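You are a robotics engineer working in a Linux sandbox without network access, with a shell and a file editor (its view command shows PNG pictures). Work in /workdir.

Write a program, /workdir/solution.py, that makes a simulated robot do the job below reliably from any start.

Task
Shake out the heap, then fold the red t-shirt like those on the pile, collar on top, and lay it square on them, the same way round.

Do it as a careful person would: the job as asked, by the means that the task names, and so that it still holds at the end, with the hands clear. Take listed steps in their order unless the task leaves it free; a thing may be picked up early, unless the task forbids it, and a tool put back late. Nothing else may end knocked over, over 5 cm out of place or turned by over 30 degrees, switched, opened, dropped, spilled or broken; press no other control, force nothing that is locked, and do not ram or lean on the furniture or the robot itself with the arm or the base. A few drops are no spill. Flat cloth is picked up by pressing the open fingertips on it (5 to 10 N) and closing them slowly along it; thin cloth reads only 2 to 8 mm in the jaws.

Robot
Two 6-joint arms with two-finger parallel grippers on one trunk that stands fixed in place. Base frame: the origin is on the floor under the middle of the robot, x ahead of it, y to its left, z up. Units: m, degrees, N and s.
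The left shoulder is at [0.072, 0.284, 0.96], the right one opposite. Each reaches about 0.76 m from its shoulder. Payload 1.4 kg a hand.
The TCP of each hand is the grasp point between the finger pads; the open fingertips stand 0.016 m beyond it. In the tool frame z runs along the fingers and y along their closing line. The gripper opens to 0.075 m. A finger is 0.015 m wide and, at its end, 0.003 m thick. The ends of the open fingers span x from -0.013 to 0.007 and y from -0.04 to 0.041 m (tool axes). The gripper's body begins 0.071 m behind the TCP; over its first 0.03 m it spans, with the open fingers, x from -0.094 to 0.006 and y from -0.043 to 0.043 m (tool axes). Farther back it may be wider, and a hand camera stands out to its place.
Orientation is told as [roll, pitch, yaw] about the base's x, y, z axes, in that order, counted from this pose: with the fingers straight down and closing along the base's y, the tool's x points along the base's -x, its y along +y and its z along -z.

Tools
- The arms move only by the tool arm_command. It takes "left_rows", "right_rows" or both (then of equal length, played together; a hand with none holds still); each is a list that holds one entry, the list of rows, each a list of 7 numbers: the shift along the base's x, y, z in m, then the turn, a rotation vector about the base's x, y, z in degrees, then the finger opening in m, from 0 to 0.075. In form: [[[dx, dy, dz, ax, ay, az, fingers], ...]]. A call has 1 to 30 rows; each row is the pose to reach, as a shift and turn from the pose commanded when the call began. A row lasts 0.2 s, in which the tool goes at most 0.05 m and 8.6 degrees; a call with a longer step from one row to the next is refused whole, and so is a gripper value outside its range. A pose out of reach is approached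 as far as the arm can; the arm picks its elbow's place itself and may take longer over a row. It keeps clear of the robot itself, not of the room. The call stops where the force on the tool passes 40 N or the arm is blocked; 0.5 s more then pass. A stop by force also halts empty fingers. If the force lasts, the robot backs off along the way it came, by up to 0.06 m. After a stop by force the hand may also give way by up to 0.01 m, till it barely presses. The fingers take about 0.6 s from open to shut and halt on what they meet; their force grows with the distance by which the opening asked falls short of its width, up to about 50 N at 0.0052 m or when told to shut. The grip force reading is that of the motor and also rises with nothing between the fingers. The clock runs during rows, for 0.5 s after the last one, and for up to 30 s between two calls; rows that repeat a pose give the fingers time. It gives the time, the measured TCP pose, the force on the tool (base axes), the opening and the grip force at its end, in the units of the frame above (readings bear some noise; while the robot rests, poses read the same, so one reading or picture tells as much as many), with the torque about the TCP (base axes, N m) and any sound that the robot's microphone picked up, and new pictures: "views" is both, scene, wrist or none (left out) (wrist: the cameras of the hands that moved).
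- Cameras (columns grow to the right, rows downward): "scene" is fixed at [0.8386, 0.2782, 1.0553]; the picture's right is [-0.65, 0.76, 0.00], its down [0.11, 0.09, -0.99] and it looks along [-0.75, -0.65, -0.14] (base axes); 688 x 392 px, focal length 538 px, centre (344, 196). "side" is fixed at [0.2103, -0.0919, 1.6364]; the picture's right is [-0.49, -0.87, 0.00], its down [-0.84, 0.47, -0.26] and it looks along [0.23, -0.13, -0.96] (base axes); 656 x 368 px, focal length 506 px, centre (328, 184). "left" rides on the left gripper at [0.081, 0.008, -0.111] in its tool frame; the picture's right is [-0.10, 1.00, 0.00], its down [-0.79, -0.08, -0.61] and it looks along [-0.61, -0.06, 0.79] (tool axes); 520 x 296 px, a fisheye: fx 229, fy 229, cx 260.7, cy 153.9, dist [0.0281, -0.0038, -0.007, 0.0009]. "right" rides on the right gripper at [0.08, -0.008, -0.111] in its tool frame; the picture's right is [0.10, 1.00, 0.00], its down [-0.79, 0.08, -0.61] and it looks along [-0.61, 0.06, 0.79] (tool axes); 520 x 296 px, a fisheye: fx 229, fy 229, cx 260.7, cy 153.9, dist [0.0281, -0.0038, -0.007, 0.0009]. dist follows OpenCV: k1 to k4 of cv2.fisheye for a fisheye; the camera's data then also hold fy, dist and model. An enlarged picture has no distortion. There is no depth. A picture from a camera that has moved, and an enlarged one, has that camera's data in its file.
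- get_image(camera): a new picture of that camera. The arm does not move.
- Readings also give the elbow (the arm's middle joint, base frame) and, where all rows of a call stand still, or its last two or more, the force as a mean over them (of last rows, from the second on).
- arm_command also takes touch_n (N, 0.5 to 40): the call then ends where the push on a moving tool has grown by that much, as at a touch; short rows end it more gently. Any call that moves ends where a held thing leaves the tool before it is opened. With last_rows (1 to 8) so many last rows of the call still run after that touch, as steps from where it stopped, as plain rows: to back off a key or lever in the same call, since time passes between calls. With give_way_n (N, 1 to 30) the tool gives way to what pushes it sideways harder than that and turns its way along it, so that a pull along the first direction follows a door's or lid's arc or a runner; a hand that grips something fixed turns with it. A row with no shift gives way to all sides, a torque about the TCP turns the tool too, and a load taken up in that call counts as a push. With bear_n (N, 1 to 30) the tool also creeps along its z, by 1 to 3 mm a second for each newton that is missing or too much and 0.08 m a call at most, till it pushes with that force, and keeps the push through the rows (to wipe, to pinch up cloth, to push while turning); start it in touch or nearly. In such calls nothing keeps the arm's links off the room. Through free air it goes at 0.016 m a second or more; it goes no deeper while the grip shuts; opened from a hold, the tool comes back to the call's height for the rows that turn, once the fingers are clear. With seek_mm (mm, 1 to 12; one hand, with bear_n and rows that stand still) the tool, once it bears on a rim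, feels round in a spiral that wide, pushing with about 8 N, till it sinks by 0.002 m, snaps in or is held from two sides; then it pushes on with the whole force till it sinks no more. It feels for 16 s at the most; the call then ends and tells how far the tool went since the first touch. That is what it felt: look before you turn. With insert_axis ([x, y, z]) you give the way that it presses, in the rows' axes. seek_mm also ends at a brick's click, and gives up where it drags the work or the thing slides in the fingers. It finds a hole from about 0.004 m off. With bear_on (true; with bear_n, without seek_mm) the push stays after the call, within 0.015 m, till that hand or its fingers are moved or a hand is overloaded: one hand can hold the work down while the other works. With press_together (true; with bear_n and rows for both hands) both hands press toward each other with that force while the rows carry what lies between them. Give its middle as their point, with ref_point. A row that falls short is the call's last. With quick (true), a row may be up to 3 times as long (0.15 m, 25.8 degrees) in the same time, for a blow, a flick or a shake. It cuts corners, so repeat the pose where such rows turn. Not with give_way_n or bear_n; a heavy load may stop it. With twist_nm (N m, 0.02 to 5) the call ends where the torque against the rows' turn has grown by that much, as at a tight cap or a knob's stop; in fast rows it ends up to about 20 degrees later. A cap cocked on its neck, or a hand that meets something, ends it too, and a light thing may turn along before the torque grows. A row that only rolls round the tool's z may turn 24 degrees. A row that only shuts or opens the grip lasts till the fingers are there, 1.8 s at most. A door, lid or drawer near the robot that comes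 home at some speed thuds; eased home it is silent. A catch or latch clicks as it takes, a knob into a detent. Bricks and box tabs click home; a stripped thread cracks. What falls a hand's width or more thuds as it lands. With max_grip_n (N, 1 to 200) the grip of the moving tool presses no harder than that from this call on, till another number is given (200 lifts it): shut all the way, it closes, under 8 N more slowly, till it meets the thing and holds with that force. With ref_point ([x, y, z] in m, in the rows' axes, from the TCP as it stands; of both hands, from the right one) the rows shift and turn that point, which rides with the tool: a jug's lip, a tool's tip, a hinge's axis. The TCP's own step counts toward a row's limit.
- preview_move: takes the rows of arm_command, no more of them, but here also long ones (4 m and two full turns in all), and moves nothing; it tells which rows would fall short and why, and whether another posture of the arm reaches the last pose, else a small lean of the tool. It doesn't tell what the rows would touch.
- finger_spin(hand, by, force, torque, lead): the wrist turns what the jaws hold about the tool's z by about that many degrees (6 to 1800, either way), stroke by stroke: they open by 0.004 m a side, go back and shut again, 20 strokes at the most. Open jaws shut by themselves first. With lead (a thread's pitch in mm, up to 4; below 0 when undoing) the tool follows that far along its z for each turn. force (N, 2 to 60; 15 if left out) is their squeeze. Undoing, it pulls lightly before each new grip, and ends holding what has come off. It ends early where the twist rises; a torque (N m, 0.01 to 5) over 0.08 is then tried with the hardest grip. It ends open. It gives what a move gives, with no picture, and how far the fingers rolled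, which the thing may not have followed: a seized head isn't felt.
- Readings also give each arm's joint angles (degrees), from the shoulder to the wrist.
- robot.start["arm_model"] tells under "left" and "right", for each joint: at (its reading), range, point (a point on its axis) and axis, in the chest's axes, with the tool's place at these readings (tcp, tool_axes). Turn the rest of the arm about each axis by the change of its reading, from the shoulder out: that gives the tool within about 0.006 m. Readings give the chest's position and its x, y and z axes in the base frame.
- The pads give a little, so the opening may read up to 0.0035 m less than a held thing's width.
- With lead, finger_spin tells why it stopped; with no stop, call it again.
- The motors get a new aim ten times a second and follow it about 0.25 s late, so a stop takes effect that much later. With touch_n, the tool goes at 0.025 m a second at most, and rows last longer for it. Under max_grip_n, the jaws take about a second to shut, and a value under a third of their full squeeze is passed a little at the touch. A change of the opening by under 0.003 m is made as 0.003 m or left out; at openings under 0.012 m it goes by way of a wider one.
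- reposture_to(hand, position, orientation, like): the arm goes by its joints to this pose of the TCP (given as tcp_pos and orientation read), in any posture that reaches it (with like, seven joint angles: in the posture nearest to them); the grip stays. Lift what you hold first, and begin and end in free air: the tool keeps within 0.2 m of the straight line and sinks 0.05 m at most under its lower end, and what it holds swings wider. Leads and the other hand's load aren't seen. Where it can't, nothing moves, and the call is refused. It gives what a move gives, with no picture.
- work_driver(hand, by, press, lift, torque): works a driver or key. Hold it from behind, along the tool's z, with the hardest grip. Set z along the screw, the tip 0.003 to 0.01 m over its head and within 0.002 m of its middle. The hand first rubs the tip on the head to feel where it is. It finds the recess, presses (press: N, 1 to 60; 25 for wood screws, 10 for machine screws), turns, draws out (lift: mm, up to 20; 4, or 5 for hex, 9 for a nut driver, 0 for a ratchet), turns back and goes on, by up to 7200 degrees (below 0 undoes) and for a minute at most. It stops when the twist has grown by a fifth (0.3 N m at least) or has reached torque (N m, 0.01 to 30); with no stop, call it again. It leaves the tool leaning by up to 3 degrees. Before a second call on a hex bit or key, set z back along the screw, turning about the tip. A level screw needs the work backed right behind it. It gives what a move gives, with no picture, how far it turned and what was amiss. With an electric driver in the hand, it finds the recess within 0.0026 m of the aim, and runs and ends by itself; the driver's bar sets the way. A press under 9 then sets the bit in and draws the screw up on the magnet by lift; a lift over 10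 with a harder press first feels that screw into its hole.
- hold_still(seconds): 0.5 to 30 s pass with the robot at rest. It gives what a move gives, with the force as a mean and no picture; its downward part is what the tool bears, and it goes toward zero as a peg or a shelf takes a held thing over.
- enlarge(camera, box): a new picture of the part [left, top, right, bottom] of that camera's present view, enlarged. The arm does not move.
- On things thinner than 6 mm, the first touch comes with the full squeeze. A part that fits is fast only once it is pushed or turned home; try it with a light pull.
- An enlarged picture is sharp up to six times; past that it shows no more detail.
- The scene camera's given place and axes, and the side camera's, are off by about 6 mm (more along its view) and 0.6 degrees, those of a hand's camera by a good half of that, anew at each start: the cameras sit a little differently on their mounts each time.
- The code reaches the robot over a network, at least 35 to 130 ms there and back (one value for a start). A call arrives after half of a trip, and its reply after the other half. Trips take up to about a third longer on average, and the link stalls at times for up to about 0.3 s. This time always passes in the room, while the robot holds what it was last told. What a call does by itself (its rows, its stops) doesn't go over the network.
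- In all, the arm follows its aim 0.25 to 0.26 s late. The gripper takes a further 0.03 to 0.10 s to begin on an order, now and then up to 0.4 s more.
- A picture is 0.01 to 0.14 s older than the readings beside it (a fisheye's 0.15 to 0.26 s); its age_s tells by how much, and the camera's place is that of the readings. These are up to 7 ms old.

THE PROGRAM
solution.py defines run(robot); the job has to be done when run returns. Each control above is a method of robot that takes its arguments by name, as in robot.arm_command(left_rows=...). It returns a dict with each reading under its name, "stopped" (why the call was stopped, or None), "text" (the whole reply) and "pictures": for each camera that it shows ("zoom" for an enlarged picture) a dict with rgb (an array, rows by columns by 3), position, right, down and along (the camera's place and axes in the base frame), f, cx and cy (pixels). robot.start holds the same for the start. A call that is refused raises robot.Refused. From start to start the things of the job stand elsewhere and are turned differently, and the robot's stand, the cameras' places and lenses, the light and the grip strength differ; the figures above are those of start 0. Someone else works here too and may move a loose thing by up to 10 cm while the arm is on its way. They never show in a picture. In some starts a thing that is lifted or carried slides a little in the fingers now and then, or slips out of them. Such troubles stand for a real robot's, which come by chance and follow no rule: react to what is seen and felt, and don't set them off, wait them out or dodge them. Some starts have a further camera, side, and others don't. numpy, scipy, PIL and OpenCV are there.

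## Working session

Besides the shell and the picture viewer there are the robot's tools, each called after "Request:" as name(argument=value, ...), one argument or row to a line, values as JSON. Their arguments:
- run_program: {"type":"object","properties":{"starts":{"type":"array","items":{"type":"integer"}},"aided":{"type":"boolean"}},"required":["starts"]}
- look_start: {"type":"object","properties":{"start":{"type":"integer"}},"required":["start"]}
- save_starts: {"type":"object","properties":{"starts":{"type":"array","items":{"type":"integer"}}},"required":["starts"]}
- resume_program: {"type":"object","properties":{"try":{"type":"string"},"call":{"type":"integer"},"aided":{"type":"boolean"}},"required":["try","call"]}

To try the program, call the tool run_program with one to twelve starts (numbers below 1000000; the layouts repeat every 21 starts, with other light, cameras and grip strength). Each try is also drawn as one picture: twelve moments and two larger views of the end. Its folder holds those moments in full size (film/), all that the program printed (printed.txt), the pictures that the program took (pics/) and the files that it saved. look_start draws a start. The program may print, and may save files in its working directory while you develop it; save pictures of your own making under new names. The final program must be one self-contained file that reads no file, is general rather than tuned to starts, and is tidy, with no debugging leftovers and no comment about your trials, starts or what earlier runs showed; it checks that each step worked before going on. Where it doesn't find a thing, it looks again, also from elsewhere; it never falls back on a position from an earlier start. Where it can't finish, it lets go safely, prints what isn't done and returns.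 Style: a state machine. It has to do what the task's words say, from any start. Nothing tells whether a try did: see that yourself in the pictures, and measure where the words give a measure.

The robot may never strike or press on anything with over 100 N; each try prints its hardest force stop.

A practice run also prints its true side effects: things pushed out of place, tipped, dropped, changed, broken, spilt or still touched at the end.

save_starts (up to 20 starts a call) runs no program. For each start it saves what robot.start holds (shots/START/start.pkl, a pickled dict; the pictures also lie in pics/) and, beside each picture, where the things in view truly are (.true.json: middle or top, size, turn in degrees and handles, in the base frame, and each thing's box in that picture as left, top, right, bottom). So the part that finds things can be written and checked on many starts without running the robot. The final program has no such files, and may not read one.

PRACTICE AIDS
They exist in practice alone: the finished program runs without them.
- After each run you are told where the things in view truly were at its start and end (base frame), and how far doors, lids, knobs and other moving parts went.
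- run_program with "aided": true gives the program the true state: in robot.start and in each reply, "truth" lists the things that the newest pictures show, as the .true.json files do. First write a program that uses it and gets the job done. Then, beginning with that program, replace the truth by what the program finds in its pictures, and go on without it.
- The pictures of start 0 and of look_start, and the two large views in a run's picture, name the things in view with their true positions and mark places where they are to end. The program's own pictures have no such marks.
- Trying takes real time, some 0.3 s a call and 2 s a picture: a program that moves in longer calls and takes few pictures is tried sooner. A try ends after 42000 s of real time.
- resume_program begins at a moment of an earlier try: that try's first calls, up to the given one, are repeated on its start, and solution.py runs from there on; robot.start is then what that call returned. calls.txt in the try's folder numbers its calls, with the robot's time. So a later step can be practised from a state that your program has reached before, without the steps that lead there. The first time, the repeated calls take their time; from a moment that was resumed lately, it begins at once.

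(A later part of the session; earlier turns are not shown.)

```bash
cd /workdir; cat src/p1_geom.py src/p3_cam.py
```

```text
"""Shake out a red t-shirt, fold it like those on the pile and lay it on them."""
from collections import Counter

import cv2
import numpy as np
from scipy.ndimage import map_coordinates
from scipy.optimize import least_squares
from scipy.spatial.transform import Rotation

HANDS = ('left', 'right')
TABLE_Z, TABLE_THICKNESS = 0.74, 0.03
UP = np.array([0., 0., 1.])


class Trouble(Exception):
    """A step did not work; the message says how."""


# ---------------------------------------------------------------- geometry

def rx(a):
    c, s = np.cos(np.radians(a)), np.sin(np.radians(a))
    return np.array([[1, 0, 0], [0, c, -s], [0, s, c]])


def ry(a):
    c, s = np.cos(np.radians(a)), np.sin(np.radians(a))
    return np.array([[c, 0, s], [0, 1, 0], [-s, 0, c]])


def rz(a):
    c, s = np.cos(np.radians(a)), np.sin(np.radians(a))
    return np.array([[c, -s, 0], [s, c, 0], [0, 0, 1]])


def to_rotvec(R):
    return Rotation.from_matrix(R).as_rotvec(degrees=True)


def from_rotvec(v):
    return Rotation.from_rotvec(v, degrees=True).as_matrix()


def heading(v):
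    return np.degrees(np.arctan2(v[..., 1], v[..., 0]))


def wrap(a, period=360):
    return (a + period / 2) % period - period / 2


def unit(v):
    return v / np.linalg.norm(v, axis=-1, keepdims=True)


def turned(vectors, angles):
    c, s = np.cos(np.radians(angles)), np.sin(np.radians(angles))
    return np.stack([c * vectors[..., 0] - s * vectors[..., 1], s * vectors[..., 0] + c * vectors[..., 1]], -1)


def towards(angle):
    return turned(np.array([1., 0.]), angle)


def at_height(xy, z):
    xy = np.asarray(xy, float)[..., :2]
    return np.concatenate([xy, np.full(xy.shape[:-1] + (1,), z)], -1)


class Frame:
    """A place and heading on the table: u runs along the heading, v to its left."""

    def __init__(self, x, y, angle):
        self.origin, self.angle = np.array([x, y], float), float(angle)
        self.axes, self.place = rz(angle)[:2, :2], np.array([x, y, angle], float)

    def world(self, uv):
        return self.origin + np.asarray(uv, float) @ self.axes.T

    def local(self, xy):
        return (np.asarray(xy, float)[..., :2] - self.origin) @ self.axes

    def moved(self, uv, turn=0.):
        return Frame(*self.world(uv), self.angle + turn)


# -------------------------------------------------------------- kinematics

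DOWN = np.diag([-1., 1., -1.])
SIDE = {'left': 1., 'right': -1.}
BASE = {'left': np.array([0.06, 0.3, 0.96]), 'right': np.array([0.06, -0.3, 0.96])}
UPPER_ARM, FOREARM, FOREARM_RISE, WRIST_LINK = 0.264, 0.245, 0.06, 0.074
WRIST_TO_TCP = np.array([0.044, 0., 0.1663])
TCP_TO_CAMERA = np.array([0.081, 0., -0.111])
TRUNK_FRONT, TRUNK_TOP, TRUNK_HALF_WIDTH = 0.165, 0.93, 0.47
FINGERTIP = 0.016
JOINT_LOW = np.array([-148., -88., 30., -88., 2., -118.])  # a straighter elbow misreads forces
JOINT_HIGH = np.array([173., 118., 175., 88., 178., 118.])


def tool(yaw=0., lean=0., roll=0.):
    """Fingers down, leaned towards the heading `yaw`, closing across it unless rolled."""
    return rz(yaw) @ ry(-lean) @ rz(roll) @ DOWN


def forward(hand, q):
    s = -SIDE[hand]
    R = rz(s * q[0])
    p = BASE[hand] + R @ [0.02, 0, 0]
    R = R @ ry(q[1])
    p = p + R @ [0, 0, UPPER_ARM]
    R = R @ ry(q[2] - 90)
    p = p + R @ [FOREARM, 0, FOREARM_RISE]
    R = R @ ry(q[3] - 90)
    p = p + R @ [0, 0, -WRIST_LINK]
    R = R @ rx(-s * (q[4] - 90)) @ rz(-s * q[5]) @ DOWN
    return p + R @ WRIST_TO_TCP, R


def inverse(hand, p, R):
    s = -SIDE[hand]
    w = p - R @ WRIST_TO_TCP - BASE[hand]
    azimuth = heading(w)
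    M = rz(-azimuth) @ R @ DOWN
    pitch = np.arctan2(M[0, 2], M[2, 2])
    swing = np.degrees(np.arcsin(np.clip(-M[1, 2], -1, 1)))
    roll = np.degrees(np.arctan2(M[1, 0], M[1, 1]))
    x = np.hypot(w[0], w[1]) - 0.02 + WRIST_LINK * np.sin(pitch)
    z = w[2] + WRIST_LINK * np.cos(pitch)
    fore = np.hypot(FOREARM, FOREARM_RISE)
    c = (x * x + z * z - UPPER_ARM ** 2 - fore ** 2) / (2 * UPPER_ARM * fore)
    if abs(c) > 1:
        return None
    bend = np.arccos(c)
    q2 = np.degrees(np.arctan2(x, z) - np.arctan2(fore * np.sin(bend), UPPER_ARM + fore * c))
    q3 = np.degrees(bend + np.arctan2(FOREARM_RISE, FOREARM))
    return np.array([s * azimuth, q2, q3, np.degrees(pitch) - q2 - q3 + 180, 90 - s * swing, -s * roll])


def misplacement(hand, joints, errors):
    """How the hand is truly turned (a rotation vector) and shifted if its joints are off their readings by these errors."""
    (p, R), (true_p, true_R) = forward(hand, joints), forward(hand, joints + errors)
    return to_rotvec(true_R @ R.T), true_p - p


def slack(hand, p, R):
    """Degrees left to the nearest joint limit; negative when the pose is out of reach."""
    q = inverse(hand, np.asarray(p, float), R)
    return -99. if q is None else min((q - JOINT_LOW).min(), (JOINT_HIGH - q).min())


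def within_reach(hand, p, R, most=0.06):
    """The pose itself or, if it lies just beyond the arm's reach, the nearest one towards the shoulder."""
    inward = unit(BASE[hand] - p + R @ WRIST_TO_TCP)
    for distance in np.arange(0, most, 0.002):
        if inverse(hand, p + (distance - 0.003) * inward, R) is not None and slack(hand, p + distance * inward, R) > 0.5:
            return p + distance * inward, R
    return p, R


def trunk_gap(p, R):
    """How far the hand's camera and wrist stay in front of the trunk."""
    return min((p + R @ TCP_TO_CAMERA)[0] - 0.02, (p - R @ WRIST_TO_TCP)[0] - 0.037) - TRUNK_FRONT


def arms_gap(poses):
    """Roughly the clearance between the two arms in these poses."""
    def points(hand, p, R):
        q = inverse(hand, p, R)
        turn = rz(-SIDE[hand] * q[0])
        shoulder = BASE[hand] + turn @ [0.02, 0, 0]
        elbow, forearm = shoulder + turn @ ry(q[1]) @ [0, 0, UPPER_ARM], turn @ ry(q[1] + q[2] - 90)
        bend, wrist = elbow + forearm @ [FOREARM, 0, FOREARM_RISE], p - R @ WRIST_TO_TCP
        links = ((shoulder, elbow), (elbow + forearm @ [0.05, 0, FOREARM_RISE], bend), (bend, wrist), (wrist, p),
                 (p - 0.11 * R[:, 2], p + R @ TCP_TO_CAMERA))
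        return np.vstack([np.linspace(*link, 9) for link in links])

    left, right = (points(h, *poses[h]) for h in HANDS)
    radii = np.repeat([0.06, 0.047, 0.061, 0.02, 0.012], 9)
    return (np.linalg.norm(left[:, None] - right, axis=-1) - radii - radii[:, None]).min()


def read_pose(reply, hand):
    turn = Rotation.from_euler('xyz', reply[hand + '_orientation'], degrees=True)
    return np.array(reply[hand + '_tcp_pos']), turn.as_matrix() @ DOWN


# ----------------------------------------------------------------- cameras

# Typical patterns of the joints' errors (degrees): they turn a hand much and shift it little.
ERROR_PATTERNS = np.vstack([[[-0.46, 1.43, -1.5, 2.4, 0.1, 0], [0.4, 0.1, 0, 0, 1.2, 0], [0, 0, 0, 0, 0, 2.3]], 0.4 * np.eye(6)])


class View:
    """A picture with its camera, which may be turned about the fingertips and shifted to correct it."""

    def __init__(self, picture, hand, reply):
        self.picture, self.rgb, self.hand, self.reply = picture, picture['rgb'], hand, reply
        self.pivot, self.joints = read_pose(reply, hand)[0], np.delete(reply[hand + '_joint angles'], 2)
        self.clear = clear_of_hand(picture, reply[hand + '_gripper_width'])
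        self.correct(np.zeros(3))

    def correct(self, turn, shift=0.):
        c, R = self.picture, from_rotvec(turn)
        self.turn, self.shift = turn, shift
        self.position = self.pivot + R @ (c['position'] - self.pivot) + shift
        self.axes = R @ np.array([c['right'], c['down'], c['along']]).T
        return self

    def _distort(self, angle):
        k, a = self.picture['dist'], angle * angle
        return 1 + a * (k[0] + a * (k[1] + a * (k[2] + a * k[3])))

    def project(self, points):
        c = self.picture
        x, y, z = np.moveaxis((np.asarray(points, float) - self.position) @ self.axes, -1, 0)
        if 'dist' in c:
            r = np.hypot(x, y) + 1e-12
            angle = np.arctan2(r, z)
            scale = angle * self._distort(np.minimum(angle, 1.4)) / r
        else:
            scale = 1 / np.maximum(z, 1e-6)
        return np.stack([c['cx'] + c['f'] * scale * x, c['cy'] + c.get('fy', c['f']) * scale * y], -1)

    def rays(self, pixels):
        c = self.picture
        x = (pixels[..., 0] - c['cx']) / c['f']
        y = (pixels[..., 1] - c['cy']) / c.get('fy', c['f'])
        z = np.ones_like(x)
        if 'dist' in c:
            angle = r = np.hypot(x, y) + 1e-12
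            for _ in range(6):
                angle = r / self._distort(angle)
            z = r / np.tan(angle)
        return unit(np.stack([x, y, z], -1)) @ self.axes.T

    def on_plane(self, pixels, z):
        d = self.rays(np.asarray(pixels, float))
        return self.position + d * ((z - self.position[2]) / d[..., 2])[..., None]


def sample(image, pixels, order=1):
    return map_coordinates(image, pixels.reshape(-1, 2).T[::-1], order=order).reshape(pixels.shape[:-1])


def clear_of_hand(picture, opening):
    """Mask of the pixels that neither the gripper nor the lens's rim covers."""
    mask = np.zeros(picture['rgb'].shape[:2], np.uint8)
    if 'dist' not in picture:
        return mask + 1
    cv2.circle(mask, (260, 154), 250, 1, -1)
    mask[:2] = mask[-2:] = 0
    for s in (-1, 1):
        finger = np.array([(-14, 108), (14, 108), (100, 215), (100, 296), (-14, 296)], float)
        finger[:, 0] = 260 + s * (finger[:, 0] + 760 * opening)
        cv2.fillPoly(mask, [finger.astype(np.int32)], 0)
    mask[212:, 130:395] = 0
    return mask


def table_colour(view):
    """The table top's colour as this camera shows it."""
    pixels = view.project(at_height(np.mgrid[0.42:0.8:0.02, -0.9:0.28:0.02].reshape(2, -1).T, TABLE_Z))
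    pixels = pixels[sample(view.clear, pixels, 0) > 0].astype(int)
    colours = view.rgb[pixels[:, 1], pixels[:, 0]].astype(float)
    return np.median(colours[colours[:, 2] >= np.median(colours[:, 2])], 0) if len(colours) > 30 else None


class TableEdges:
    """The table's near edge (0) and left edge (1) as one hand-camera view shows them."""

    INWARD = np.array([[1., 0, 0], [0, -1, 0]])

    def __init__(self, view, white):
        self.view = view
        rgb = cv2.GaussianBlur(view.rgb.astype(np.float32), (0, 0), 0.9) / white
        light = rgb.mean(2)
        likeness = light - 1.5 * (rgb.max(2) - rgb.min(2))
        self.likeness = np.minimum(likeness / np.percentile(likeness[view.clear > 0], 85), 1.2)
        self.on_table = np.clip((self.likeness - 0.5) / 0.15, 0, 1) * view.clear
        self.rays = [np.zeros((0, 3))] * 2

    def _line(self, edge, offset, span, slope, count):
        """Pixels along an edge and the pixel directions that lead onto the table."""
        along = np.linspace(*span, count)
        across = np.asarray(offset)[..., None] + np.asarray(slope)[..., None] * (along - np.mean(span))
        along = np.broadcast_to(along, across.shape)
        points = at_height(np.stack([along, across] if edge else [across, along], -1), TABLE_Z)
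        pixels = self.view.project(points)
        normal = unit(np.gradient(pixels, axis=-2))[..., ::-1] * [1, -1]
        inward = self.view.project(points + 0.003 * self.INWARD[edge]) - pixels
        return pixels, normal * np.sign((normal * inward).sum(-1, keepdims=True))

    def search(self, edge, limits, span, most_slope):
        """Find the edge among the lines within these limits; returns its offset, or None."""
        offset, slope = np.meshgrid(np.arange(*limits, 0.003), np.arange(-most_slope, most_slope, 0.008))
        pixels, inward = self._line(edge, offset, span, slope, 50)
        inner, outer = pixels + 2.5 * inward, pixels - 2.5 * inward
        step = np.clip(sample(self.likeness, inner) - sample(self.likeness, outer), 0, 0.25)
        weight = sample(self.on_table, inner) * sample(self.on_table, pixels + 10 * inward)
        strength = (step * weight * sample(self.view.clear, outer, 0)).mean(-1)
        best = np.unravel_index(strength.argmax(), strength.shape)
        if strength[best] > 0.035:
            self._trace(edge, *self._line(edge, offset[best], span, slope[best], 100))
            return offset[best]

    def _trace(self, edge, pixels, inward):
        """Keep the rays through the steepest steps close to a line."""
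        s = np.arange(-4.5, 4.51, 0.5)
        across = pixels[:, None] + s[:, None] * inward[:, None]
        profile = sample(self.likeness, across)
        step = profile[:, 4:] - profile[:, :-4]
        rows, best = np.arange(len(step)), step.argmax(1).clip(1, step.shape[1] - 2)
        a, b, c = (step[rows, best + i] for i in (-1, 0, 1))
        found = pixels + (s[2:-2][best] + 0.25 * (a - c) / np.minimum(a - 2 * b + c, -1e-6))[:, None] * inward
        good = (b > 0.06) & (b >= a) & (b >= c) & (sample(self.view.clear, across, 0).min(1) > 0)
        self.rays[edge] = self.view.rays(found[good & (sample(self.on_table, across[:, -1]) > 0.5)]) @ self.view.axes

    def misfit(self, corner):
        """How far, in pixels, the traced edges lie off those through the table's corner.

        From in front of the table, the lower edge of its top may have been traced instead of the upper one.
        """
        def off(edge, z):
            normal = unit(np.cross(at_height(corner, z) - self.view.position, np.cross(self.INWARD[edge], UP)))
            return self.rays[edge] @ self.view.axes.T @ normal * self.view.picture['f']

        upper, lower = off(0, TABLE_Z), off(0, TABLE_Z - TABLE_THICKNESS * (self.view.position[0] < corner[0]))
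        return np.r_[np.where(abs(upper) < abs(lower), upper, lower), off(1, TABLE_Z)]


def robust_fit(misfits, priors, start):
    """Least squares that lets go of outliers among the misfits (pixels)."""
    x = np.array(start, float)
    for scale in (4., 0.7):
        def errors(y):
            m = misfits(y)
            return np.r_[0.5 * np.sign(m) * np.sqrt(np.log1p((m / scale) ** 2)), priors(y)]
        x = least_squares(errors, x, max_nfev=30).x
    misfits(x)
    return x


class Eyes:
    """Takes hand-camera pictures and corrects their cameras by the table's edges."""

    def __init__(self, robot):
        self.robot = robot
        self.joint_errors = {h: np.zeros(6) for h in HANDS}
        self.weights = np.zeros(2 * len(ERROR_PATTERNS))
        self.white, self.corner, self.seen = {}, None, []

    def view(self, reply, hand):
        view = View(reply['pictures'][hand], hand, reply)
        return view.correct(*misplacement(hand, view.joints, self.joint_errors[hand]))

    def calibrate(self, reply):
        """Add this reply's pictures to those that fix the table's near left corner and the joints' errors."""
        for hand in HANDS:
            if hand in reply['pictures']:
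                view = self.view(reply, hand)
                white = self.white.get(hand, table_colour(view))
                if white is not None:
                    self.white[hand] = white
                    self.seen.append(TableEdges(view, white))
                    self._find_edges(self.seen[-1], 0.05)
        if self.corner is None:
            return False

        first_own = 2 + len(self.weights)

        def misfits(x):
            self.weights = x[2:first_own]
            self.joint_errors.update(zip(HANDS, self.weights.reshape(2, -1) @ ERROR_PATTERNS))
            for edges, own in zip(self.seen, x[first_own:].reshape(-1, 6)):
                view = edges.view
                turn, shift = misplacement(view.hand, view.joints, self.joint_errors[view.hand])
                view.correct(turn + 0.5 * own[:3], shift + 0.0025 * own[3:])
            return np.concatenate([edges.misfit(self.corner + x[:2] / 1000) for edges in self.seen])

        x = robust_fit(misfits, lambda x: x[2:], np.r_[0, 0, self.weights, np.zeros(6 * len(self.seen))])
        self.corner = self.corner + x[:2] / 1000
        return True

    def _find_edges(self, edges, doubt):
        y = edges.view.position[1]
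        half = 1.6 * (edges.view.position[2] - TABLE_Z)
        span = max(y - half, -0.95), min(y + half, 0.28)
        if self.corner is None:
            near = edges.search(0, (0.12, 0.55), span, 0.16)
            left = near and edges.search(1, (0.15, 0.6), (near + 0.04, near + 0.45), 0.16)
            self.corner = np.array([near, left]) if left else None
        else:
            near, left = self.corner
            doubt_left = doubt * (1 + 2 * abs(left - y))
            edges.search(0, (near - doubt, near + doubt), span, 3 * doubt)
            edges.search(1, (left - doubt_left, left + doubt_left), (near + 0.02, near + min(half, 0.55)), 3 * doubt)

    def survey(self, reply, hand):
        """A view from afar, set right by the table's edges in it."""
        view = self.view(reply, hand)
        edges, turn, shift = TableEdges(view, self.white[hand]), view.turn, view.shift
        self._find_edges(edges, 0.03)

        def misfits(x):
            view.correct(turn + x[:3], shift + x[3:] / 1000)
            return edges.misfit(self.corner)

        robust_fit(misfits, lambda x: x / [0.8, 0.8, 0.8, 3, 3, 3], np.zeros(6))
        return view

    def enlarged(self, view, points):
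        """A sharper picture of these points from the camera that took the view."""
        pixels = view.project(points)
        size = view.rgb.shape[1::-1]
        low = np.clip(pixels.min(0), 0, np.subtract(size, 24))
        high = np.clip(pixels.max(0), low + 24, size)
        picture = self.robot.enlarge(camera=view.hand, box=[int(v) for v in (*low, *high)])['pictures']['zoom']
        return View(picture, view.hand, view.reply).correct(view.turn, view.shift)

    def top(self, view, z, box=None, cell=0.002):
        near, left = self.corner
        return TopView(view, self.white[view.hand], z, box or (near - 0.08, near + 0.78, left - 1.38, left + 0.04), cell)


class TopView:
    """A picture redrawn as a map of the plane at height z: rows run along x, columns along y."""

    def __init__(self, view, white, z, box, cell):
        self.view, self.z, self.cell, self.origin = view, z, cell, np.array([box[0], box[2]])
        self.points = np.moveaxis(np.mgrid[box[0]:box[1]:cell, box[2]:box[3]:cell], 0, -1)
        pixels = view.project(at_height(self.points, z)).astype(np.float32)
        self.rgb = (cv2.remap(view.rgb, pixels, None, cv2.INTER_CUBIC) + 3.) / (white + 3)
        self.clear = cv2.remap(view.clear, pixels, None, cv2.INTER_NEAREST) > 0
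        r, g, b = np.moveaxis(np.log(cv2.GaussianBlur(self.rgb, (0, 0), 1.)), -1, 0)
        self.hue, self.chroma = np.degrees(np.arctan2(g - b, r - g)), np.hypot(g - b, r - g)

    def coloured(self, hues, chroma):
        mask = (self.hue > hues[0]) & (self.hue < hues[1]) & (self.chroma > chroma) & (self.rgb.max(2) > 0.15)
        return cv2.morphologyEx((mask & self.clear).astype(np.uint8), cv2.MORPH_OPEN, np.ones((3, 3), np.uint8))

    def outline(self, mask):
        """The outline of the largest patch, as points on the table, and its area."""
        contours = cv2.findContours(mask, cv2.RETR_EXTERNAL, cv2.CHAIN_APPROX_NONE)[0]
        if not contours:
            return np.zeros((0, 2)), 0.
        contour = max(contours, key=cv2.contourArea)
        return self.origin + contour[:, 0, ::-1] * self.cell, cv2.contourArea(contour) * self.cell ** 2

    def in_sight(self, points):
        """Which of the points lie well within what the camera sees."""
        return self.value(cv2.erode(self.clear.astype(np.uint8), np.ones((5, 5))), points, 0) > 0

    def value(self, image, points, order=1):
        return sample(image, ((points - self.origin) / self.cell)[..., ::-1], order)
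```

```bash
cd /workdir; cp /tmp/*.py tools_tmp/; ls runs | tail -14; cat st.py | head -60; python3 st.py 038 2>&1 | cut -c1-260 | head -60
```

```text
037_start219
037_start222
038_start224
038_start225
038_start232
038_start233
038_start234
038_start239
038_start240
038_start241
038_start243
038_start245
038_start246
038_start254
import sys,glob,re
for f in sorted(glob.glob(f'/workdir/runs/{sys.argv[1]}_start*/log.txt'),key=lambda f:int(re.search(r'start(\d+)',f)[1])):
    s=re.search(r'start(\d+)',f)[1]
    if len(sys.argv)>2 and s not in sys.argv[2].split(','): continue
    o=[]
    for l in open(f):
        l=l.rstrip()
        if l.startswith('=='): o.append(l.split()[1].replace('inspect_shirt','I').replace('fold_','').replace('park_tray','pt').replace('find_table','').replace('return_','r').replace('fetch_pile','tow')); last=l
        elif l.startswith('  >>'): o[-1]+=':'+l.split()[1].replace('shake_by_','')
        elif re.match(r'[a-zA-Z]',l): o.append('['+l[:75]+']')
    print(s,f'({int(s)%21})',' '.join(o),'| min',last.split()[-1])
224 (14)  pt pt I:ends [inspect_shirt: left hand out of reach, approached as far as the arm can: ro] I:ends I:hem I left right in_half turn_round check_turn tow tow tow stack check_stack rpile rpile rpile rpile rtray rtray finish [The shirt lies folded on the 
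225 (15)  pt pt I:ends I:hem I left right in_half turn_round check_turn tow tow tow stack check_stack rpile rpile rpile rpile rtray rtray finish [The shirt lies folded on the pile.] | min 89
232 (1)  pt pt I:ends I:hem I left right in_half turn_round check_turn tow tow tow stack check_stack rpile rpile rpile rpile rtray rtray rtray finish [The shirt lies folded on the pile.] | min 92
233 (2)  pt pt I:ends I:hem I left right in_half turn_round check_turn tow tow tow tow stack check_stack rpile rpile rpile rpile rtray rtray finish [The shirt lies folded on the pile.] | min 89
234 (3)  pt pt I:ends I:hem I left right in_half turn_round check_turn tow tow tow tow stack check_stack rpile rpile rpile rpile rtray rtray finish [The shirt lies folded on the pile.] | min 89
239 (8)  pt pt I:ends I:hem I left right in_half turn_round check_turn tow tow tow stack check_stack rpile rpile rpile rpile rpile rtray rtray finish [The shirt lies folded on the pile.] | min 82
240 (9)  pt pt I:ends I:hem I left right in_half turn_round check_turn tow tow tow tow stack [stack: stopped in row 4 (right hand): the held thing left the tool; the com] stack check_stack rpile rpile rpile rpile rtray rtray finish [The shirt lies folded on th
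241 (10)  pt pt pt I:ends I:hem I left right in_half turn_round check_turn tow tow tow tow stack check_stack rpile rpile rpile rpile rpile rpile rpile rpile rpile rtray rtray rtray finish [The shirt lies folded on the pile.] | min 96
243 (12)  pt pt I:ends I:hem I left right in_half turn_round check_turn tow tow tow stack check_stack rpile rpile rpile rpile rtray rtray rtray finish [The shirt lies folded on the pile.] | min 90
245 (14)  pt pt I:ends I:hem I left right in_half turn_round check_turn tow tow tow stack check_stack rpile rpile rpile rpile rtray rtray finish [The shirt lies folded on the pile.] | min 85
246 (15)  pt pt I:ends I:hem I left right in_half turn_round check_turn tow tow tow stack check_stack rpile rpile rpile rpile rtray rtray finish [Not done: the shirt is not folded neatly with its collar in the middle; the] | min 85
254 (2)  pt pt I:ends I:hem I left right in_half turn_round check_turn tow tow tow tow stack check_stack rpile rpile rpile rpile rpile rtray rtray finish [The shirt lies folded on the pile.] | min 88
```

```bash
cd /workdir; cat /tmp/p39.py; cat /tmp/p40.py; cat src/dev.py; cat build_dev.py
```

```text
"""p39.py RUN:N,... : pile relative to the hand before and after each push"""
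import sys; sys.path.insert(0,'/workdir')
from tops import *
num=lambda l:[float(x) for x in re.findall(r'-?\d+\.?\d*(?:e[-+]\d+)?',l)]
out=[]
for spec in sys.argv[1].split(','):
    R=spec.replace(':','_start'); txt=open(f'/workdir/runs/{R}/log.txt').read().split('\n'); n=0; looks=[]; pushes=[]; pile=None; L=load(R)
    for l in txt:
        if l.startswith('#'): n=int(l[1:].split()[0])
        if '> lay_on_pile' in l: a=num(l.split('Box')[-1]); pile=Box(*a[:3],np.array(a[3:5])/2)
        if '> push' in l: pushes.append((num(l),len(looks)-1,n))
        if 'find_stack' in l and 'Box' in l: looks.append(n)
    if not pushes: continue
    S=[]; E=None
    for n,E,v in surveys(R,looks): S.append(find_stack(E,v))
    s0=S[0].turned_to(pile.angle); T=(s0.local(pile.origin),pile.angle-s0.angle)
    for k,(a,i,n) in enumerate(pushes):
        hold,start,end=np.array(a[:4]),np.array(a[4:7]),np.array(a[7:10])
        if i+1>=len(S) or not S[i] or not S[i+1]: continue
        P0,P1=S[i].turned_to(start[2]).moved(*T),S[i+1].turned_to(end[2]).moved(*T)
        c0,c1=Frame(*start).moved(hold[:2],hold[2]),Frame(*end).moved(hold[:2],hold[2])
        course,turn=course_of(start,end); ahead,aside=turned(course,-hold[2]); depth=-turned(hold[:2],-hold[2])[0]; offset=turned(hold[:2],-hold[2])[1]
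        q=L[n+2][3]; j=np.delete(q['right_joint angles'],2); yawerr=misplacement('right',j,E.joint_errors['right'])[0][2]
        r0,r1=c0.local(P0.origin),c1.local(P1.origin); a0,a1=wrap(P0.angle+hold[2]-c0.angle),wrap(P1.angle+hold[2]-c1.angle)
        out.append(dict(spec=spec,k=k,face=hold[2],roll=hold[3],ahead=ahead,aside=aside,turn=turn,depth=depth,offset=offset,r0=r0,r1=r1,a0=a0,a1=a1,yawerr=yawerr,end=end))
        print(spec,k,'face %4.0f roll %3.0f ahead %.2f aside %+.3f turn %+3.0f offs %+.3f | before gap %+3.0f side %+3.0f ang %+3.0f | after gap %+3.0f side %+3.0f ang %+3.0f | yawerr %+.1f'%(hold[2],hold[3],ahead,aside,np.degrees(turn),offset,1000*(r0[0]-depth),1000*(r0[1]+offset),a0,1000*(r1[0]-depth),1000*(r1[1]+offset),a1,yawerr))
pickle.dump(out,open(sys.argv[2],'wb'))
import sys,pickle; sys.path.insert(0,'/workdir')
from tops import *
D=[d for d in pickle.load(open('/tmp/pushes38.pkl','rb')) if not (d['spec']=='038:241' and d['k']>0)]
g=lambda f:np.array([f(d) for d in D])
y=g(lambda d:d['aside']+d['r1'][1]-d['r0'][1])
F={'aside':g(lambda d:d['aside']),'turn':g(lambda d:d['turn']),'yaw*ahead':g(lambda d:np.radians(d['yawerr'])*d['ahead']),'a0':g(lambda d:np.radians(d['yawerr']-d['a0'])),'ahead':g(lambda d:d['ahead']),'r180':g(lambda d:d['ahead']*(d['roll']>0))}
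def fit(y,names):
    X=np.column_stack([F[k] for k in names]); b=np.linalg.lstsq(X,y,rcond=None)[0]; r=y-X@b; print(dict(zip(names,b.round(3))),'rms %.4f max %.3f'%(r.std(),abs(r).max())); return r
for names in(['aside'],['aside','turn'],['aside','turn','yaw*ahead'],['aside','turn','yaw*ahead','a0'],['aside','turn','yaw*ahead','a0','ahead','r180']): fit(y,names)
F['one']=np.ones(len(D)); F['yaw']=g(lambda d:d['yawerr']); F['offset']=g(lambda d:d['offset']); F['slip']=g(lambda d:d['aside'])
print('angle'); 
for names in(['yaw'],['yaw','one','turn','slip']): fit(g(lambda d:d['a1']),names)
print('gap'); F['gap0']=g(lambda d:d['r0'][0]-d['depth']); F['r']=g(lambda d:d['roll']>0)*1.; F['depth']=g(lambda d:d['depth']-.086)
for names in(['one'],['one','turn','r'],['one','turn','r','gap0','ahead']): fit(g(lambda d:d['r1'][0]-d['depth']),names)
ah=F['ahead']; o=np.argsort(F['aside']/ah)
print(' '.join('%.2f>%.2f'%(F['aside'][i]/ah[i],(y[i]-np.radians(D[i]['yawerr'])*ah[i]*.5)/ah[i]) for i in o if ah[i]>.1))
for mu in(.08,.12,.16,.2):
    F['clip']=np.clip(F['aside'],-mu*ah,mu*ah); fit(y,['clip','turn','yaw*ahead'])
import sys,time,pickle,re,os
sys.path.insert(0,'/workdir/src')
import numpy as np, cv2
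np.set_printoptions(precision=3,suppress=True,linewidth=200)
def log(*a):
    with open('log.txt','a') as f: f.write(' '.join(map(str,a))+'\n')
def start_no(): return int(re.search(r'start(\d+)',os.getcwd()).group(1))
class Rec:
    """Dev wrapper: logs and keeps every reply."""
    def __init__(s,robot):
        s._r=robot; s.start=robot.start; s.Refused=robot.Refused; s.n=0; s.T={}; s.job=None; s.peeking=False; s.dump('start',{},robot.start)
    def dump(s,name,kw,r):
        for t in r.get('truth',[]): s.T[t['name']]=t
        with open('rec.pkl','ab') as f: pickle.dump((s.n,name,kw,r),f)
    def __getattr__(s,name):
        def call(**kw):
            if name=='arm_command' and s.peeking: kw['views']='both'
            t=time.time(); r=getattr(s._r,name)(**kw); s.n+=1; s.dump(name,kw,r)
            if name=='arm_command':
                extra=[l for l in r['text'].split('\n') if l and not l.startswith(('t:','left_','right_','chest','left joint','right joint'))]
                o=f"#{s.n} t{r['t']:.1f} {time.time()-t:.0f}s"
                for h in('left','right'):
                    if h+'_rows' in kw: o+=f" | {h[0]} {np.array(r[h+'_tcp_pos'])} F{np.array(r[h+'_force']).round().astype(int)} w{r[h+'_gripper_width']*1000:.1f} g{r[h+'_grip_force']:.0f}"
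                log(o,r['stopped'] or '',*extra)
                for t in r.get('truth',[]):
                    if not kw.get('views'): break
                    if t['name'].startswith('red'): log('     truth red',t.get('centre'),t.get('own_corners'),t.get('neck'),t.get('lies_open'),t.get('top_z'))
                    else: log('     truth',t['name'][:13],t.get('centre'),t.get('yaw'),t.get('tilt'))
            return r
        return call
def load(run):
    o=[]
    with open(f'/workdir/runs/{run}/rec.pkl','rb') as f:
        while True:
            try: o.append(pickle.load(f))
            except EOFError: return o
def picture(top): return (np.clip(top.rgb[::-1,::-1,::-1],0,1.4)*180).astype(np.uint8).copy()
def px(top,p): return (np.array(top.rgb.shape[1::-1])-1-((np.asarray(p)[...,:2]-top.origin)/top.cell)[...,::-1]).round().astype(np.int32)
def sheet(ims,cols,out='/workdir/view/a.jpg'):
    H=max(i.shape[0] for i in ims); W=max(i.shape[1] for i in ims); ims=[np.pad(i,((0,H-i.shape[0]),(0,W-i.shape[1]),(0,0))) for i in ims]
    while len(ims)%cols: ims.append(np.zeros_like(ims[0]))
    cv2.imwrite(out,np.vstack([np.hstack(ims[i:i+cols]) for i in range(0,len(ims),cols)]))
"""build_dev.py TAIL : solution.py = program + logging harness in one file"""
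import sys,re
prog=open('/workdir/src/prog.py').read().replace("def run(robot):\n    Job(robot).run()\n","")
dev=open('/workdir/src/dev.py').read(); dev=dev[:dev.index('def load(')].replace("sys.path.insert(0,'/workdir/src')\n","")
h=open('/workdir/src/harness.py').read(); h=h[h.index('prog.print=log'):h.index('def old_calibration')]
h=h.replace('prog.lay_on_pile','lay_on_pile').replace('prog.print=log','print=log').replace('getattr(prog,name)','globals()[name]').replace('setattr(prog,name,g)','globals()[name]=g')
for a,b in(('def offset(','def _spy_offset('),('Cloth.offset=offset','Cloth.offset=_spy_offset'),('def take(','def _spy_take('),('Side.take=take','Side.take=_spy_take'),('def body(','def _spy_body('),('Cloth.body=body','Cloth.body=_spy_body')): h=h.replace(a,b)
open('/workdir/solution.py','w').write(prog+dev+h+sys.argv[1].replace('\\n','\n')+'\n')
```

```bash
cd /workdir; ls runs/038_start233; cat res.py | head -30; tail -22 runs/038_start233/log.txt | cut -c1-220; cat src/harness.py
```

```text
calls.txt
film
film.png
log.txt
pics
printed.txt
rec.pkl
solution.py
import sys,glob; sys.path.insert(0,'/workdir/src')
from dev import *
R=sorted(glob.glob('/workdir/runs/*_start13'))[-1]; os.system(f'rm -f /workdir/view/a.jpg; date; echo {R}; cut -c1-170 {R}/log.txt'); L=load(R.split('/')[-1]); ims=[]
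if os.path.exists(R+'/final.png'): ims.append(cv2.imread(R+'/final.png'))
for spec in sys.argv[1:]:
    n,c=spec.split(':'); a=L[int(n)][3]['pictures'][c]['rgb'][...,::-1]; a=a[:,:450] if c=='scene' else a; ims.append(cv2.resize(a.copy(),(450,int(450*a.shape[0]/a.shape[1]))))
sheet(ims,4)
  > push . [-0.105  0.029 -0.     0.   ] [  0.434  -0.728 -18.488] [  0.553  -0.835 -28.916]
#89 t326.8 13s | r [ 0.289 -0.65   0.767] F[-4  5 13] w74.5 g0 
#90 t328.2 21s | r [ 0.323 -0.66   0.772] F[-4  4  2] w75.0 g0 
#91 t332.2 99s | r [ 0.428 -0.721  0.858] F[-3  3 -2] w75.0 g0 
== return_pile call 91 t 332 min 88
#92 t336.1 10s | r [ 0.361 -0.548  1.346] F[ 3 -2  5] w0.0 g41 
    find_stack . . -> Box([ 0.578 -0.817 69.678] [0.19  0.218])
    plan_slide Box([  0.578  -0.817 -20.322] [0.211 0.175]) [  0.551  -0.841 -30.369] [0.014 0.014 7.   ] . . -> None
== return_tray call 92 t 336 min 88
#93 t338.8 7s | r [ 0.447 -0.283  1.341] F[2 0 4] w0.0 g40 
    find_tray . . -> Box([ 0.8   -0.368  4.942] [0.261 0.199])
  > slide_tray . Box([ 0.8   -0.368  4.942] [0.261 0.199]) Box([ 0.493  0.003 78.92 ] [0.257 0.196])
#94 t347.7 23s | r [ 0.712 -0.268  0.793] F[6 1 0] w3.9 g15 
#95 t351.9 18s | r [ 0.379 -0.065  0.78 ] F[ 0 -1  0] w3.9 g14 
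#96 t353.6 5s | r [ 0.378 -0.059  0.858] F[ 0 -1 -2] w39.8 g0 
== return_tray call 96 t 354 min 89
#97 t357.2 9s | r [ 0.346 -0.036  1.35 ] F[-1 -2 -3] w0.0 g40 
    find_tray . . -> Box([ 0.495 -0.019 79.475] [0.257 0.196])
== finish call 97 t 357 min 89
#98 t360.6 8s | r [ 0.369 -0.529  1.354] F[0 0 0] w0.0 g40 
    find_stack . . -> Box([ 0.579 -0.817 68.753] [0.194 0.218])
The shirt lies folded on the pile.
"""Dev harness: logs states, keeps replies, can begin at a given state."""
from dev import *
import prog
from prog import *
prog.print=log
class Stop(Exception): pass
def show(x):
    if isinstance(x,Box): return f'Box({x.place} {2*x.half})'
    if isinstance(x,Frame): return f'Frame({x.place})'
    if isinstance(x,(Arms,Eyes,View,Cloth,Path,dict)) or callable(x): return '.'
    if isinstance(x,float): return '%.3f'%x
    if isinstance(x,(tuple,list)): return '('+', '.join(map(show,x))+')'
    return str(x)
def spy(name):
    f=getattr(prog,name)
    def g(*a,**k):
        if name.startswith(('find','neckline','plan')):
            r=f(*a,**k); log('   ',name,*map(show,a),'->',show(r) if not isinstance(r,Cloth) else 'area %.3f len %.3f hem %.2f'%(r.area,np.ptp(r.outline[:,0]),r.hem()[1])); return r
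        log('  >',name,*map(show,a)); return f(*a,**k)
    setattr(prog,name,g)
for n in 'find_tray find_pile find_stack find_parcel find_cloth neckline plan_slide slide_tray tow push swing_round lay_on_pile fold_hem_to_collar tuck_in'.split(): spy(n)
_lay=prog.lay_on_pile
def lay(arms,*a,**k):
    arms.robot.peeking=arms.robot.peek
    try: return _lay(arms,*a,**k)
    finally: arms.robot.peeking=False
prog.lay_on_pile=lay
def spy_method(name):
    f=getattr(Job,name)
    def g(s,*a,**k): log('  >>',name,*map(show,a)); return f(s,*a,**k)
    setattr(Job,name,g)
for n in 'shake_by_ends shake_by_hem move_to_middle turn_over draw_nearer'.split(): spy_method(n)
_off=Cloth.offset
def offset(s,reply,hand,point):
    r=_off(s,reply,hand,point); log('    offset',hand,point,r); return r
Cloth.offset=offset
def spy_spread(name):
    f=getattr(Spread,name)
    def g(s,*a,**k):
        r=f(s,*a,**k); log('    held',name,*map(show,a),'half_span %.3f'%s.half_span,[round(v) for v in s.rolls.values()])
        return r
    setattr(Spread,name,g)
for n in 'stretch shake lay_away fling draw_to'.split(): spy_spread(n)
_fof=Cloth.flaw_of_fold
def flaw_of_fold(s,frame,side):
    log('    widths',side,[round(float(s.extent(frame,side,u,u+.06)),3) for u in np.arange(.02,.36,.06)]); return _fof(s,frame,side)
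Cloth.flaw_of_fold=flaw_of_fold
_side=Side.take
def take(s):
    log('  > fold_side . .',show(s.shirt),s.hand,s.holds); return _side(s)
Side.take=take
_body=Cloth.body
def body(s,guess,h):
    frame,half=_body(s,guess,h); log('    body',show(frame),'half %.3f'%half,'neck',frame.local(s.neck(frame).origin),'sleeves',[float(round(s.extent(frame,k,ARMPIT-.03,LENGTH),3)) for k in(1,-1)],[s.flaw_of_side(frame,k) for k in(1,-1)] if h>.1 else ''); return frame,half
Cloth.body=body
_slb=Cloth.shoulder_left_behind
def slb(s,reply,hand,end):
    x,y=end.origin; close=s.eyes.top(s.eyes.view(reply,hand),CLOTH_Z,(x-.1,x+.1,y-.1,y+.1)); pts=end.world(np.mgrid[-0.02:0.03:0.002, 0.01:0.08:0.002].reshape(2,-1).T*[1,SIDE[hand]])
    r=_slb(s,reply,hand,end); log('    behind',hand,show(end),'red %.2f seen %.2f'%(close.value(close.coloured(*RED),pts,0).mean(),close.value(close.clear.astype(np.uint8),pts,0).mean()),r); return r
Cloth.shoulder_left_behind=slb
_lo=OpenEnd.lay_on
def lay_on(s,pile):
    log('    lay_on length %.3f hanging %.3f aside %.3f'%(s.length,s.hanging,s.aside),s.offsets); return _lo(s,pile)
OpenEnd.lay_on=lay_on
STATES='find_table park_tray inspect_shirt fold_left fold_right fold_in_half turn_round check_turn fetch_pile stack check_stack take_off return_pile return_tray finish'.split()
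def go(robot,begin=None,stop=(),cls=Job,minutes=600,peek=False):
    t0=time.time()
    rec=Rec(robot); rec.peek=peek; job=rec.job=cls(rec)
    def wrap_state(name,f):
        def g():
            log('==',name,'call',rec.n,'t %.0f'%job.arms.reply['t'],'min %.0f'%((time.time()-t0)/60))
            if name in stop or time.time()-t0>60*minutes: raise Stop
            return f()
        g.__name__=name; return g
    for n in STATES: setattr(job,n,wrap_state(n,getattr(job,n)))
    if begin:
        def find_table(): return begin(job)
        job.find_table=find_table
    try: job.run()
    except Stop: pass
    except Exception:
        import traceback; log(traceback.format_exc()); print('CRASH')
    return job
def old_calibration(job,*specs):
    for run,n in specs: job.eyes.calibrate(load(run)[n][3])
```

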